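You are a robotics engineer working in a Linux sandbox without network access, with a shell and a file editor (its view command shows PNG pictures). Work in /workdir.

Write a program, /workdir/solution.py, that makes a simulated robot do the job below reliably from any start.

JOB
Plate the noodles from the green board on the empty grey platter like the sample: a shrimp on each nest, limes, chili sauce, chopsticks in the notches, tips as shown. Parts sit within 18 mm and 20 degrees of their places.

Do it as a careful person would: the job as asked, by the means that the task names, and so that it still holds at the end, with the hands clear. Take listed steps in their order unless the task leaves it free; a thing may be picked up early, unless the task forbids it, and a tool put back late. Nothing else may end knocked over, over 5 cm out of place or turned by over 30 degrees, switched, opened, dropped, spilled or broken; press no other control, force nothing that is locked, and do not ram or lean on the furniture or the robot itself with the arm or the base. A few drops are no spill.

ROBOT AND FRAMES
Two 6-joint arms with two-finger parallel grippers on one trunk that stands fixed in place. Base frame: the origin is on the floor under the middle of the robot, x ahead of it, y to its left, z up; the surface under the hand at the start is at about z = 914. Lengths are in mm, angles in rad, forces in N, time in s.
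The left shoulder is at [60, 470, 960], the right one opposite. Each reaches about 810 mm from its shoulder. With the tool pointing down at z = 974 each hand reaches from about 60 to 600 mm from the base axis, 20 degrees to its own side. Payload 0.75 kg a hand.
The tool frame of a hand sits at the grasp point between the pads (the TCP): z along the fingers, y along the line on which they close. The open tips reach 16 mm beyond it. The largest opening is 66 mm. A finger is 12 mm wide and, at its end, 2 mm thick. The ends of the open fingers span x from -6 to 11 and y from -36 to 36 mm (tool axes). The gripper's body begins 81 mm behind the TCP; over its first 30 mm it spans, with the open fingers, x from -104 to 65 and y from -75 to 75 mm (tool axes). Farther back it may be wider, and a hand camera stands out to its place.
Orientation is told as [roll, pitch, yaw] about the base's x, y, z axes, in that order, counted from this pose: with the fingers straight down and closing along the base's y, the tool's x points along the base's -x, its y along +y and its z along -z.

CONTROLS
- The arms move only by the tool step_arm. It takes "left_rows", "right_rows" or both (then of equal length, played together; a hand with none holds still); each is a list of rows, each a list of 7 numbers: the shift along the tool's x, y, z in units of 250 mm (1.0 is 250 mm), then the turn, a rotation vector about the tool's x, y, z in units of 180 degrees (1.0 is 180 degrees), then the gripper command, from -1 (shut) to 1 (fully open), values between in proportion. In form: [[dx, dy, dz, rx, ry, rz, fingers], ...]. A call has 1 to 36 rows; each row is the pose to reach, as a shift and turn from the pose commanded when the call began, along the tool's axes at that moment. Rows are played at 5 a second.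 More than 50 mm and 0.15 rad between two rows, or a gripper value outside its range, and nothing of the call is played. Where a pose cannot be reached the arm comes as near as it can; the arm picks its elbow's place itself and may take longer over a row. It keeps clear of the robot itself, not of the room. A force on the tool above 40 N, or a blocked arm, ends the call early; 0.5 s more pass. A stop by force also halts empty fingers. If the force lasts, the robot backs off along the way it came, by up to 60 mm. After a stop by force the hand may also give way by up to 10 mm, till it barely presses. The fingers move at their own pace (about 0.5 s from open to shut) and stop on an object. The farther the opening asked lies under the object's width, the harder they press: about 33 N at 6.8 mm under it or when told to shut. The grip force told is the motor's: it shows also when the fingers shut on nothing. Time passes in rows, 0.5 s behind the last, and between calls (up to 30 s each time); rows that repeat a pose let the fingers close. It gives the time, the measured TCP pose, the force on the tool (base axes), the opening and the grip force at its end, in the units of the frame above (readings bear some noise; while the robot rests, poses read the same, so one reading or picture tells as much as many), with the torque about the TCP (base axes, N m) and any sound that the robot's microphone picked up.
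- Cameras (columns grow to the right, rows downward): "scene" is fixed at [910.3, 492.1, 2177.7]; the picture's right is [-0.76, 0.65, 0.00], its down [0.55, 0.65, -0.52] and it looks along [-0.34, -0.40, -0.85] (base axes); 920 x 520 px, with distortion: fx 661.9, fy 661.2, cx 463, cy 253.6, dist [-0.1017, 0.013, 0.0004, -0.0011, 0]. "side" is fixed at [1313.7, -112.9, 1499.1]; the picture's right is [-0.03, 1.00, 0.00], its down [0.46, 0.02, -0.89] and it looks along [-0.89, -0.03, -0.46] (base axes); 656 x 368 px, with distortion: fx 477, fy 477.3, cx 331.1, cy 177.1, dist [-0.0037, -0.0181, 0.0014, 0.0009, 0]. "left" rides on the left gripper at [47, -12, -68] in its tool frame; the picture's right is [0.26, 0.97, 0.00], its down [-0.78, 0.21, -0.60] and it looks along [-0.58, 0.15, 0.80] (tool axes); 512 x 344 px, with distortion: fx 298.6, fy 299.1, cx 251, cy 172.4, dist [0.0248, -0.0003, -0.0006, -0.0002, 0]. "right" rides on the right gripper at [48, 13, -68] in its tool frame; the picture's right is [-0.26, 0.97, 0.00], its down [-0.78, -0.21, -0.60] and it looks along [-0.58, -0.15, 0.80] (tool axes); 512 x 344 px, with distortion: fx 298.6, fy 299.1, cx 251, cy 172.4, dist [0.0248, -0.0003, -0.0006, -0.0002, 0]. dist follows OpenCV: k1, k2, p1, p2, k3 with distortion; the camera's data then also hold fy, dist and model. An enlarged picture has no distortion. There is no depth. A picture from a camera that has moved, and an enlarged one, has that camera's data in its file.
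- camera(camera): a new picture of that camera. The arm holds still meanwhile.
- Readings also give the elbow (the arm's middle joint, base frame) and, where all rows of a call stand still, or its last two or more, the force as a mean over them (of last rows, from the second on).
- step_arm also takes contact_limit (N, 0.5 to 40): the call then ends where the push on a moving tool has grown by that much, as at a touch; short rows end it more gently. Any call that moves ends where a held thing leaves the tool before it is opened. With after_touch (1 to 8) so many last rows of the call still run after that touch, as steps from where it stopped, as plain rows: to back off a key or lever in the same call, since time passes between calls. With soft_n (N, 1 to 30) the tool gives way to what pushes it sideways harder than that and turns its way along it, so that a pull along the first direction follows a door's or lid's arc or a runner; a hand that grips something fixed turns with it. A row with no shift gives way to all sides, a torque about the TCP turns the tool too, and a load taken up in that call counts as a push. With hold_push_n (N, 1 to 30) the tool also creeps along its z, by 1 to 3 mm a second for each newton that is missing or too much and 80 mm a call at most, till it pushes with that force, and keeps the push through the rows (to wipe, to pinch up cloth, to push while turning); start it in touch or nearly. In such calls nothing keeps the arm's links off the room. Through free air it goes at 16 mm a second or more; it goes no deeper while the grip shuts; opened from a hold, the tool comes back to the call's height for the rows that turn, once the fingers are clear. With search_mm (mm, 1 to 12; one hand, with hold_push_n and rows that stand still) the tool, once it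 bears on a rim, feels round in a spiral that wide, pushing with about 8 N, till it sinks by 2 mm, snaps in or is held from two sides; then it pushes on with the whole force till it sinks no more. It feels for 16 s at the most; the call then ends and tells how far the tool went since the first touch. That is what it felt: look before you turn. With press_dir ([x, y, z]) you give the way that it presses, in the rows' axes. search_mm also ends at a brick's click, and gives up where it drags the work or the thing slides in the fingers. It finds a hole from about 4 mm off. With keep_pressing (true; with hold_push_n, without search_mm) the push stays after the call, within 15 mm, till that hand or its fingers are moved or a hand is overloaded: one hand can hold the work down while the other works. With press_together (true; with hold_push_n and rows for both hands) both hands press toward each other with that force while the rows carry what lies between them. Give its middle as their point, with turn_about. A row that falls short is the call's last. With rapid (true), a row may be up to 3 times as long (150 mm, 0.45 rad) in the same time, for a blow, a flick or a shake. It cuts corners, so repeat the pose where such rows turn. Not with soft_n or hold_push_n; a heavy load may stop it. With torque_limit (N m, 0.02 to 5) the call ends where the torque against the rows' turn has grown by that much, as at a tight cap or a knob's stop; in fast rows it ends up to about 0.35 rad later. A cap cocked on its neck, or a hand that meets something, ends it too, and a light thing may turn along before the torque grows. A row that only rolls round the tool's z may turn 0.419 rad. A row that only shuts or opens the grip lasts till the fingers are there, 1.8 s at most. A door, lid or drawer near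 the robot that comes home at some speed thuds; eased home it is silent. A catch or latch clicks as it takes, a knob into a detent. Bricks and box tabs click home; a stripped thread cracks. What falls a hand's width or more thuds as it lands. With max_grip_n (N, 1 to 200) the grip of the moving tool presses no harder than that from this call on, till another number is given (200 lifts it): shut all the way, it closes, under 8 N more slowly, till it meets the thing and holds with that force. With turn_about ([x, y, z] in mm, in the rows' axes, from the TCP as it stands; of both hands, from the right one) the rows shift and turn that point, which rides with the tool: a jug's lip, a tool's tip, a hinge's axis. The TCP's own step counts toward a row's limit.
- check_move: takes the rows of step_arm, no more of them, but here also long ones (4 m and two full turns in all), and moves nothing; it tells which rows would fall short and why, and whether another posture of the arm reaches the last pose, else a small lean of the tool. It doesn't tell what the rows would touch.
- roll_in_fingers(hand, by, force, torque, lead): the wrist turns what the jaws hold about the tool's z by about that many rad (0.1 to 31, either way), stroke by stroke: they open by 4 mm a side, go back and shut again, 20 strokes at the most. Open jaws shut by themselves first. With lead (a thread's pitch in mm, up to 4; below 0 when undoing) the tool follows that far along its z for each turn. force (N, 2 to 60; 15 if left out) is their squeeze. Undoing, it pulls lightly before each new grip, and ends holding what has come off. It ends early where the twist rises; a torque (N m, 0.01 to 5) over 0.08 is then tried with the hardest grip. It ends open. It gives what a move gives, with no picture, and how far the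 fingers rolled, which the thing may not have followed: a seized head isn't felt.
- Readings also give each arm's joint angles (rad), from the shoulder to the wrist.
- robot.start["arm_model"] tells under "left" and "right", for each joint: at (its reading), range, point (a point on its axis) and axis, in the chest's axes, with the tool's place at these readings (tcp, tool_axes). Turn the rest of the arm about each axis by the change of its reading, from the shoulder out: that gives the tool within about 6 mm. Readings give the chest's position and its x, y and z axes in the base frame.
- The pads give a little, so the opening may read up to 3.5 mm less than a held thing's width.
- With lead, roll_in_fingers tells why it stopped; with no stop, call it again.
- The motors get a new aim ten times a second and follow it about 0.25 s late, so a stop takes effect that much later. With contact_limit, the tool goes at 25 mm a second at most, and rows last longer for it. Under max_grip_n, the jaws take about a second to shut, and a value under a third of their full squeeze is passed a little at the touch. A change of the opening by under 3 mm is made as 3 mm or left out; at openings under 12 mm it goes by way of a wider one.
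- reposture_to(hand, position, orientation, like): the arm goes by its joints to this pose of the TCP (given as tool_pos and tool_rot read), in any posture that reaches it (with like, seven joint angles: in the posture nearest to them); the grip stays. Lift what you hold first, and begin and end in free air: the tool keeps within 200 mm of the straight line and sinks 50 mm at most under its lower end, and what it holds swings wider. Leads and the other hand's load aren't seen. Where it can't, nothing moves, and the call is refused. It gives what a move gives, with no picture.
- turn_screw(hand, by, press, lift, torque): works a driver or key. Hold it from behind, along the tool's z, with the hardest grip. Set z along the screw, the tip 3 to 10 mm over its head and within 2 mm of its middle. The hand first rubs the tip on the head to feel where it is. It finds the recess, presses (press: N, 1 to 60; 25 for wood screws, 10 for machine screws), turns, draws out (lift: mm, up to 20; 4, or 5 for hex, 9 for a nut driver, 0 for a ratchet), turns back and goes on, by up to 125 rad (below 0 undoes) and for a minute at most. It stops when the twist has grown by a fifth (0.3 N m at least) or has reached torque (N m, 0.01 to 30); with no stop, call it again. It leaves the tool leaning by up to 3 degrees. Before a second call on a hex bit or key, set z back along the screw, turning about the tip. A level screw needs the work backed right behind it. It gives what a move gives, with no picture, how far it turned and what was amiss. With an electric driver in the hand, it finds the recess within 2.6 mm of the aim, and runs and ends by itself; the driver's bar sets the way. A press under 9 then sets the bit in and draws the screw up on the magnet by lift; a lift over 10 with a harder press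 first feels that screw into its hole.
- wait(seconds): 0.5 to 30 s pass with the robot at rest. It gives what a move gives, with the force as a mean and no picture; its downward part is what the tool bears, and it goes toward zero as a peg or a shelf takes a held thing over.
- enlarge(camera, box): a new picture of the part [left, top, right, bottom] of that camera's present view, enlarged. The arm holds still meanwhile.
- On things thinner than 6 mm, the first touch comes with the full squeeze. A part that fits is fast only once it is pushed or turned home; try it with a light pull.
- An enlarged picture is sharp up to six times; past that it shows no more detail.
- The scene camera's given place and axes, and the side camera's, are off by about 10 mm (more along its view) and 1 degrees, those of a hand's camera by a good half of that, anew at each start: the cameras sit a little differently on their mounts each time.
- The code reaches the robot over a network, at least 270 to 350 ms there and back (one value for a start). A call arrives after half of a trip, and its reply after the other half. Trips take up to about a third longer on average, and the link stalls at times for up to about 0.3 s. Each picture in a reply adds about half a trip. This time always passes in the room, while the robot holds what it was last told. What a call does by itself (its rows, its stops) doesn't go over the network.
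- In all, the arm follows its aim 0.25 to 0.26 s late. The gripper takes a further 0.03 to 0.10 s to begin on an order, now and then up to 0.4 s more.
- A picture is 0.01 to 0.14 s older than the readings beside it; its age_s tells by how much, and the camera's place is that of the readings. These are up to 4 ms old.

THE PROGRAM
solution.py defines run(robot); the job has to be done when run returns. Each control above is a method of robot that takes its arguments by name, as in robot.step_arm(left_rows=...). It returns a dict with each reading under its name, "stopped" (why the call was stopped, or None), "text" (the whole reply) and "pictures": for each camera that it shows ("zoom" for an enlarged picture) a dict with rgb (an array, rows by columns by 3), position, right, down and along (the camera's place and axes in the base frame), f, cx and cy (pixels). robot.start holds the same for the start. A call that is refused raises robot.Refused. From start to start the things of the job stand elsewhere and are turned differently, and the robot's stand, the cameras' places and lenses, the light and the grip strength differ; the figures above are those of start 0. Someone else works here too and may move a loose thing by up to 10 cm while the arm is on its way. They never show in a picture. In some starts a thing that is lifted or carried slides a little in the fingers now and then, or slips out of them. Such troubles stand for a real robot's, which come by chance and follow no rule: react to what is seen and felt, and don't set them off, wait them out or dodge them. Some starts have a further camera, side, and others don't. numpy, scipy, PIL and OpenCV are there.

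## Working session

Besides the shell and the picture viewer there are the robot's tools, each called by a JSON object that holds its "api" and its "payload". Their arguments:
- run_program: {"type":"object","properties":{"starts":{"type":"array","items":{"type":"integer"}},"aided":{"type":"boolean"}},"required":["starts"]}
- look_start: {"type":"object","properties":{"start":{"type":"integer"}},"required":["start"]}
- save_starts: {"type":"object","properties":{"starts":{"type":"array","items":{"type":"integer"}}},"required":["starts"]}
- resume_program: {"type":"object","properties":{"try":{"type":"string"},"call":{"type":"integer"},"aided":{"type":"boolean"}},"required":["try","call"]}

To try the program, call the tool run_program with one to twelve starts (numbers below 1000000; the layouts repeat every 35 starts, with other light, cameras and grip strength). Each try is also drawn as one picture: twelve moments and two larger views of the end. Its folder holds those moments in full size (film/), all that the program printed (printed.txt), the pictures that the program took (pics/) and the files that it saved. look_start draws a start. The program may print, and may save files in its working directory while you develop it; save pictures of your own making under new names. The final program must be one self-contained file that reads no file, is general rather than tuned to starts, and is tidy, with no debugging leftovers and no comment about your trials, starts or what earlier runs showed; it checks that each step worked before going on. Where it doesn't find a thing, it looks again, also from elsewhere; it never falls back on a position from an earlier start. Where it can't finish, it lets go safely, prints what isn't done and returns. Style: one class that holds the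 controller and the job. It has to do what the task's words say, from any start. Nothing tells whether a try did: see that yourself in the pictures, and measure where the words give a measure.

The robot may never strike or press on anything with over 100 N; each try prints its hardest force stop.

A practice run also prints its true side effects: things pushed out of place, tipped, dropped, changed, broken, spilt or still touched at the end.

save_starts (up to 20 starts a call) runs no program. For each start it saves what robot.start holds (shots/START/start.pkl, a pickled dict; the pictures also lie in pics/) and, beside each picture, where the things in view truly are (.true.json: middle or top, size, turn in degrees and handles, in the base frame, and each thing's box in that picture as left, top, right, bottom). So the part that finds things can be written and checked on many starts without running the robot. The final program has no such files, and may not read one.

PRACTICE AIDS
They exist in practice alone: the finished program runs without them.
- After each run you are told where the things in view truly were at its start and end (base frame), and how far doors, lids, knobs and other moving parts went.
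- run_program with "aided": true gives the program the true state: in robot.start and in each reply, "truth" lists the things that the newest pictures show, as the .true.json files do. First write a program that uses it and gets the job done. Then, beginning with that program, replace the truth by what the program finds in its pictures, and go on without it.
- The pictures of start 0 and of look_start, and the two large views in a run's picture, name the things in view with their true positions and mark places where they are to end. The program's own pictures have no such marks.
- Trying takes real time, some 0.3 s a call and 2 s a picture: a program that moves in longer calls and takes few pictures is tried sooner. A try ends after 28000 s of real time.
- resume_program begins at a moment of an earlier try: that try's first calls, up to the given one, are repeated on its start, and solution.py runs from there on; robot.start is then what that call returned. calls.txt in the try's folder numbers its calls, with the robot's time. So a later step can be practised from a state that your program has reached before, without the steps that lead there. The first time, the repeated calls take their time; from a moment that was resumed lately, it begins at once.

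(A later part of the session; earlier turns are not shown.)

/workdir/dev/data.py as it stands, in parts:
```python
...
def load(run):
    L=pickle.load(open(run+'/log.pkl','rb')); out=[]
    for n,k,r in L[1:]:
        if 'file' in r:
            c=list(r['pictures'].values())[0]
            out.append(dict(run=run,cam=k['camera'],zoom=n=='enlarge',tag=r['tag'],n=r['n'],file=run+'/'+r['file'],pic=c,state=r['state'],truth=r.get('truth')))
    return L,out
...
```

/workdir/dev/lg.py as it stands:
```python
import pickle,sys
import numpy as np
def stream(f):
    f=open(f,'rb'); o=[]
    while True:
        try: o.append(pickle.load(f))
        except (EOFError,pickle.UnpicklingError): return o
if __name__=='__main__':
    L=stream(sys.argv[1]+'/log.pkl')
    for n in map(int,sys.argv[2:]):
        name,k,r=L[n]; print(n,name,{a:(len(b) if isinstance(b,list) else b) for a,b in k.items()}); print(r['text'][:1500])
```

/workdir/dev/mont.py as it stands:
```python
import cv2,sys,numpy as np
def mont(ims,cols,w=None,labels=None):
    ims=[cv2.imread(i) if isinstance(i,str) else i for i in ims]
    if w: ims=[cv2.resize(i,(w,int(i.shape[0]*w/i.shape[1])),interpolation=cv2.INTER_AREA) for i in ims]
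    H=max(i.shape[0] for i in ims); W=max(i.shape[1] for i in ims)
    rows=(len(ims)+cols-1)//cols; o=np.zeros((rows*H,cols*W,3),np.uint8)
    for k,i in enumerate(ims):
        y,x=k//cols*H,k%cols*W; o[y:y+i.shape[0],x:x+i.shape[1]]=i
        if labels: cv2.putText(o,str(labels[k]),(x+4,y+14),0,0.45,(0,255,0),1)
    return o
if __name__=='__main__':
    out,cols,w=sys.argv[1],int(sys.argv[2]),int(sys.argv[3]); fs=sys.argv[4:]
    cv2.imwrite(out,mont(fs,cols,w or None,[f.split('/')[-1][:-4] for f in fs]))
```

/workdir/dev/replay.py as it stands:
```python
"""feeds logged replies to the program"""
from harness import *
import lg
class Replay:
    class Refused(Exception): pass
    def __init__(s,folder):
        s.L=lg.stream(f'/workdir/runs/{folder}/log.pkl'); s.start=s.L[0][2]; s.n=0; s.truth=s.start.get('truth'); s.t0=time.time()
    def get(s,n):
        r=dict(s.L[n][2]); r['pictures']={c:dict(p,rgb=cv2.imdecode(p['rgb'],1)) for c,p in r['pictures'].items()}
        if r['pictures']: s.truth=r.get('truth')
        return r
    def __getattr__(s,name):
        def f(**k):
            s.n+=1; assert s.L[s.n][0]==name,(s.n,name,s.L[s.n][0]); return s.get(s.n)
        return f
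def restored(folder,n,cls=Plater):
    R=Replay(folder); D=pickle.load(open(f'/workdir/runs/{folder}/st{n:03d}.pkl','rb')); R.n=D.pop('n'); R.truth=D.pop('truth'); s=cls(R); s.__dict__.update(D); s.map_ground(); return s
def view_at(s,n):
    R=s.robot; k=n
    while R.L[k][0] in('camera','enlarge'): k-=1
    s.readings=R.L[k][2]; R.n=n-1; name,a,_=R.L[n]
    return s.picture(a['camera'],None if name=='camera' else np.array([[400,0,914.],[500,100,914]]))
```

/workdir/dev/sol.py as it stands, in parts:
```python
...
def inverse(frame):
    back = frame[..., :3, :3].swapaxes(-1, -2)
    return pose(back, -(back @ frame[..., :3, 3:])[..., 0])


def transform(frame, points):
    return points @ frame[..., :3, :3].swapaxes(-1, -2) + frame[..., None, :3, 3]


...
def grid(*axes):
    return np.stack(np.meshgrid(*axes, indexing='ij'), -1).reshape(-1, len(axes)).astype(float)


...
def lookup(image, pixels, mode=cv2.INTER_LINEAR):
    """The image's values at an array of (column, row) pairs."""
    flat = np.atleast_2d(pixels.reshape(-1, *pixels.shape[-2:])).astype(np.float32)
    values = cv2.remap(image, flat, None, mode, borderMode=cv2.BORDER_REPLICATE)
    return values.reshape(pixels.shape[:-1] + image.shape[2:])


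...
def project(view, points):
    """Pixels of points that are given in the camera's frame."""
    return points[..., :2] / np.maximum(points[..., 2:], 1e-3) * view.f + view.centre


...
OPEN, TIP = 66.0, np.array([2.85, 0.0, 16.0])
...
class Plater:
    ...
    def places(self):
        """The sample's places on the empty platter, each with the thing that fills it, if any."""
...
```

View /workdir/pics/a.png

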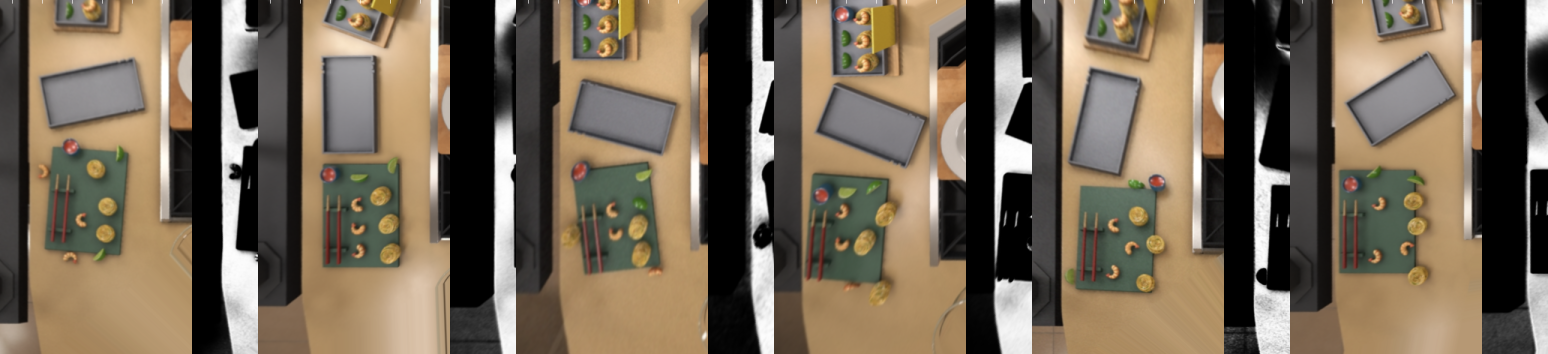

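```bash
cd /workdir/dev; cat > z17.py <<'E'
import glob,lg
from sol import *
np.set_printoptions(linewidth=200,suppress=True,precision=2)
R=[dict(r,run=f.split('/')[-2]) for f in sorted(glob.glob('/workdir/runs/02[12]_*/trials.pkl')) for r in lg.stream(f)]
for r in R:
    r['tip']=transform(r['rel2'],TIP[None])[0]; r['ok']=r['res']==2; r['rot']=np.degrees(np.linalg.norm(r['turn'][3:])) if r['ok'] else np.nan
def rep(name,S):
    if S: print(name,len(S),f"ok {np.mean([r['ok'] for r in S]):.2f} rot med {np.nanmedian([r['rot'] for r in S]+[np.nan]):.0f} p90 {np.nanpercentile([r['rot'] for r in S]+[np.nan],90):.0f} w {np.nanmedian([r['ws'][0] if r['ok'] else np.nan for r in S]):.1f}")
C=[r for r in R if r['bearing']==0 and r['force']>=9 and -12<=r['sway']<=-5]; L=[r for r in R if r['bearing']==90 and r['force']>=9 and not r.get('hover')]
for lo,hi in((-50,-30),(-30,-10),(-10,4),(4,20),(20,35),(35,50)):
    rep(f'cross {lo}..{hi}',[r for r in C if lo<=r['tilt']<hi and abs(r['site'][0]-np.interp(r['tilt'],(-48,-10,0,8,16,24,48),(8,9,8,4,1,-.5,-1)))<2.5])
for lo,hi in((-50,-30),(-30,-10),(-10,4),(4,12),(12,20),(20,28),(28,38),(38,50)):
    S=[r for r in L if lo<=r['tilt']<hi]; print(f'len {lo}..{hi}',' '.join(f"{r['site'][1]:.0f}{'+' if r['ok'] else 'X'}" for r in sorted(S,key=lambda r:r['site'][1])))
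for h in(2,3.5,5):
    S=[r for r in R if r['bearing']==90 and r.get('hover')==h]; print('hover',h,' '.join(f"t{r['tilt']}y{r['site'][1]:.0f}c{r['cl']:.0f}{'+' if r['ok'] else 'X'}" for r in sorted(S,key=lambda r:r['tilt'])))
E
python z17.py 2>/dev/null
```

```text
cross -50..-30 3 ok 1.00 rot med 4 p90 7 w 19.6
cross -30..-10 8 ok 0.88 rot med 4 p90 8 w 19.8
cross -10..4 7 ok 1.00 rot med 3 p90 7 w 20.2
cross 4..20 4 ok 1.00 rot med 5 p90 6 w 19.7
cross 20..35 14 ok 0.79 rot med 3 p90 6 w 19.8
cross 35..50 8 ok 0.38 rot med 6 p90 11 w 19.6
len -50..-30 -10X -10X -9X -8X -6X -5X -5X -4+ -3+ -2+ -1+ -1+ -1+ -1+ -1+ -0+ 0+ 0+ 0+ 2X 2+ 2+ 2X
len -30..-10 -11X -10X -9X -9X -8X -8X -8X -8X -7X -6X -6X -5+ -5X -5X -4+ -4+ -4+ -3X -3+ -3X -3+ -3X -3+ -3X -2+ -2+ -2+ -1+ -1+ -1+ -1+ -1+ -0+ 0+ 0+ 1+ 1+ 2X 2+
len -10..4 -11X -8X -8X -5X -4X -4X -4+ -3X -3+ -3+ -2+ -2+ -1+ -1X -1+ -1+ -1+ 0+ 1+ 1X
len 4..12 -10X -8X -8X -7X -6X -3+ -2X -2+ -2+ -1X -1+ -1X -1X -1+ -0+ -0+ 2+ 2X
len 12..20 -10X -9X -9X -9X -7+ -6X -5X -4X -3X -0X -0+ -0X 0X 1X 1X
len 20..28 -10X -6X -6X -5X -5X -5X -5X -5+ -4+ -4X -0X 1X 2X
len 28..38 -11+ -10+ -8+ -8+ -8+ -8X -8X -8+ -4+ -4X -4X -3+ -3X -2X -1X 0X 0X 1X
len 38..50 -10+ -9+ -9+ -8+ -8+ -7X -7X -6+ -6+ -5+ -4X -3X -2X -2X -2X -1X
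hover 2 t-36y-2c4+ t-29y-0c5X t-24y-2c1+ t-21y-1c1X t-18y-2c1X t-11y0c6X t-5y2c6X t-3y-0c2+ t4y1c1+ t8y-0c5X t12y-5c2X t17y-0c1X t18y-5c2X t18y-2c3X t27y-4c3X t28y-6c3X t28y-8c3X t31y-8c4+ t38y-7c3X t39y-6c5X t39y-4c3X t41y-8c4+ t42y-8c5X t47y-8c3+ t48y-6c4X
hover 3.5 t-37y-2c3+ t-30y-1c4X t-22y1c4X t-19y-3c4X t-12y-1c4X t-10y-1c3X t-6y-2c5X t-3y-2c4X t2y-2c4X t6y-4c8X t10y1c1X t14y-5c3X t15y-3c2X t16y-2c7X t17y-6c6X t18y-0c5X t20y-1c6X t28y-4c5X t35y-4c4X t36y-4c7X t37y-4c4X t40y-8c4X t45y-7c2X
hover 5 t-48y0c7X t-44y-3c9X t-43y-4c6X t-34y1c10X t-31y1c4X t-31y-4c7X t-30y-4c5X t-28y0c8X t-27y-1c7X t-14y0c8X t-13y2c11X t-13y1c7X t-10y-1c8X t-8y-2c5X t-7y-2c7X t-7y-1c7X t-5y-3c4X t2y0c4X t4y-1c9X t5y-4c7X t5y2c7X t6y-2c5X t9y0c8X t10y-1c6X t12y-3c7X t21y-4c5X t34y-9c6X t38y-5c4X t42y-6c5X t42y-4c9X t43y-10c7X
```

```bash
cd /workdir/dev; cat > z18.py <<'E'
from replay import *
import glob
np.set_printoptions(precision=2)
for k in (0,1,2,3,5,6,8,9,10,11,12):
    f=f'020_start{k}'; N=[int(p[-7:-4]) for p in sorted(glob.glob(f'/workdir/runs/{f}/st*.pkl'))]; F=[]
    for n0 in (N[0],N[-1])+((372,) if k==2 else ()):
        s=restored(f,n0)
        if n0==372: s.things=[Record(kind='stick',pose=s.places()[-1].pose)]; n0=389
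        for n in (n0-1,n0):
            v=view_at(s,n)
            for t in s.things:
                if t.kind!='stick': continue
                P=project(v,transform(inverse(v.pose)@t.pose,grid((0,),np.arange(-100,50,3),(3,))))
                ok=lookup(v.hidden.view(np.uint8),P,0)==0; F.append(np.c_[lookup(v.colour,P)*(1,1,2),lookup(v.chance['red'],P)][ok])
    F=np.vstack(F); b=F[F[:,3]<.4]; print(k,len(F),f'{len(b)/len(F):.2f}',*([np.percentile(b[:,:3],q,axis=0) for q in(10,50,90)] if len(b)>10 else []),'good',np.median(F[F[:,3]>.4],0))
E
python z18.py
```

```text
0 266 0.00 good [ 0.27 -0.3  -0.26  1.  ]
1 225 0.00 good [ 0.85 -0.22 -1.16  1.  ]
2 200 0.22 [ 0.07 -0.34 -0.04] [ 0.09 -0.33  0.08] [ 0.15 -0.33  0.12] good [ 0.86 -0.23 -1.07  1.  ]
3 212 0.00 good [ 0.63 -0.29 -0.89  1.  ]
5 278 0.00 good [ 0.66 -0.28 -0.79  1.  ]
6 299 0.00 good [ 0.89 -0.22 -1.05  1.  ]
8 200 0.00 good [ 0.73 -0.28 -0.99  1.  ]
9 257 0.00 good [ 0.53 -0.27 -0.84  1.  ]
10 213 0.00 good [ 0.74 -0.25 -0.98  1.  ]
11 200 0.00 good [ 0.47 -0.31 -0.63  1.  ]
12 200 0.00 good [ 0.77 -0.23 -0.98  1.  ]
```

```bash
cd /workdir/dev; cat > z19.py <<'E'
import glob,pickle,numpy as np
for f in sorted(glob.glob('/workdir/runs/0[12][0129]_*/log.pkl')):
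    if f.split('/')[-2][:3] not in('019','020','021','022'): continue
    F=open(f,'rb'); n=-1; seq={'lime wedge':[], 'jumbo shrimp':[],'noodle nest':[],'chili sauce dish':[]}; drops=0
    while True:
        try: name,k,r=pickle.load(F); n+=1
        except Exception: break
        drops+='held thing' in (r.get('stopped') or '')
        if r.get('pictures'):
            for t in r.get('truth') or []:
                if t['name'] in seq and t['tilt']>45: seq[t['name']].append((n,t['tilt']))
    o=''
    for k,v in seq.items():
        u=[x for i,x in enumerate(v) if all(abs(x[1]-y[1])>12 for y in v[max(i-4,0):i])]
        if u: o+=f' {k[:6]} '+' '.join(f'{a}:{b}' for a,b in u[:7])
    print(f.split('/')[-2],drops,o)
E
python z19.py
```

```text
019_start0 8 
019_start1 7 
019_start10 6 
019_start12 5 
019_start2 4 
019_start3 13  lime w 0:120 156:149
019_start4 4 
019_start5 13 
019_start7 10  jumbo  478:172
019_start8 7 
020_start0 6 
020_start1 0 
020_start10 0 
020_start11 25 
020_start12 2 
020_start13 0 
020_start2 1 
020_start3 0  lime w 0:120
020_start5 2 
020_start6 2  jumbo  196:73 228:172
020_start8 20 
020_start9 8 
021_start11 41 
021_start117 19 
021_start12 18 
021_start152 38 
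021_start187 16 
021_start43 36 
021_start44 0 
021_start46 0 
021_start47 28 
021_start8 28 
021_start82 26 
021_start9 33 
022_start11 34 
022_start12 10 
022_start152 29 
022_start43 44 
022_start46 8 
022_start8 9 
022_start82 16 
022_start9 16 
```

```bash
cd /workdir/dev; cat > z20.py <<'E'
import json,glob
for s in range(35):
    T={}
    for f in glob.glob(f'/workdir/shots/{s}/pics/000_*.true.json'):
        for t in json.load(open(f))['things']: T[t['name'],tuple(t['centre'])]=t
    o=[f"{t['name'][:7]}{t['centre']}t{t['tilt']}" for t in T.values() if t['tilt']>40 or t['tilt']>8 and 'lime' not in t['name'] and any(k in t['name'] for k in('nest','shrimp','dish','stick'))]
    if o: print(s,*o)
E
python z20.py | sed 's/\.0//g'; ls ../runs/020_start3/film | tail -4; python - <<'E'
import cv2,glob
from mont import mont
f='/workdir/runs/020_start3/'
print(sorted(glob.glob(f+'v2[2-6]*')))
cv2.imwrite('/workdir/pics/a.png',mont([f+'v043.jpg',f+'v611.jpg'],2,700))
E
```

```text
3 noodle [578, 337, 936]t19 lime we[283, 438, 919]t120 chili s[580, 138, 931]t18
6 noodle [360, 281, 935]t15 jumbo s[631, 408, 926]t22 chili s[390, 71, 932]t22
7 noodle [585, 278, 937]t26 jumbo s[317, 342, 927]t21 chili s[419, 197, 933]t26
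9 noodle [594, 429, 935]t16 noodle [594, 267, 935]t17 noodle [584, 186, 938]t28
10 jumbo s[489, 370, 924]t24 jumbo s[309, 84, 926]t19
11 chili s[458, 21, 932]t20
12 noodle [532, 464, 935]t17 noodle [553, 209, 936]t19 jumbo s[431, 459, 924]t34
14 noodle [571, 378, 937]t25 chili s[373, 132, 931]t18
15 noodle [561, 238, 936]t19 jumbo s[493, 41, 927]t28
16 noodle [457, 483, 935]t16
17 noodle [576, 128, 935]t18
19 noodle [634, 367, 935]t15 chili s[365, 85, 932]t20
20 noodle [555, 441, 936]t22 jumbo s[431, 480, 925]t18 lime we[286, 238, 919]t120 lime we[489, 98, 919]t120
21 noodle [587, 165, 935]t17 chili s[306, 130, 932]t24
22 noodle [496, 380, 935]t17
24 noodle [586, 391, 935]t17 noodle [585, 175, 935]t17 chili s[305, 168, 931]t17
25 noodle [584, 311, 935]t18 jumbo s[486, 379, 927]t20 chili s[307, 255, 931]t19
26 noodle [623, 263, 936]t20 jumbo s[511, 521, 927]t22
28 noodle [585, 354, 935]t17 noodle [578, 205, 937]t23 jumbo s[557, 10, 924]t33 chili s[312, 42, 932]t24
29 noodle [508, 379, 935]t18 jumbo s[311, 339, 928]t25 chili s[309, 70, 931]t17
30 jumbo s[497, 84, 924]t36 chili s[357, 98, 931]t19
31 noodle [582, 346, 936]t19 noodle [307, 274, 935]t18 jumbo s[575, 224, 931]t48
33 noodle [569, 319, 936]t22 jumbo s[562, 231, 929]t30
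34 noodle [528, 381, 935]t16 lime we[591, 57, 922]t109
08_894s.png
09_1048s.png
10_1300s.png
11_1496s.png
['/workdir/runs/020_start3/v220.jpg', '/workdir/runs/020_start3/v222.jpg', '/workdir/runs/020_start3/v223.jpg', '/workdir/runs/020_start3/v225.jpg', '/workdir/runs/020_start3/v238.jpg', '/workdir/runs/020_start3/v243.jpg', '/workdir/runs/020_start3/v245.jpg', '/workdir/runs/020_start3/v246.jpg', '/workdir/runs/020_start3/v249.jpg', '/workdir/runs/020_start3/v264.jpg', '/workdir/runs/020_start3/v265.jpg', '/workdir/runs/020_start3/v268.jpg']
```

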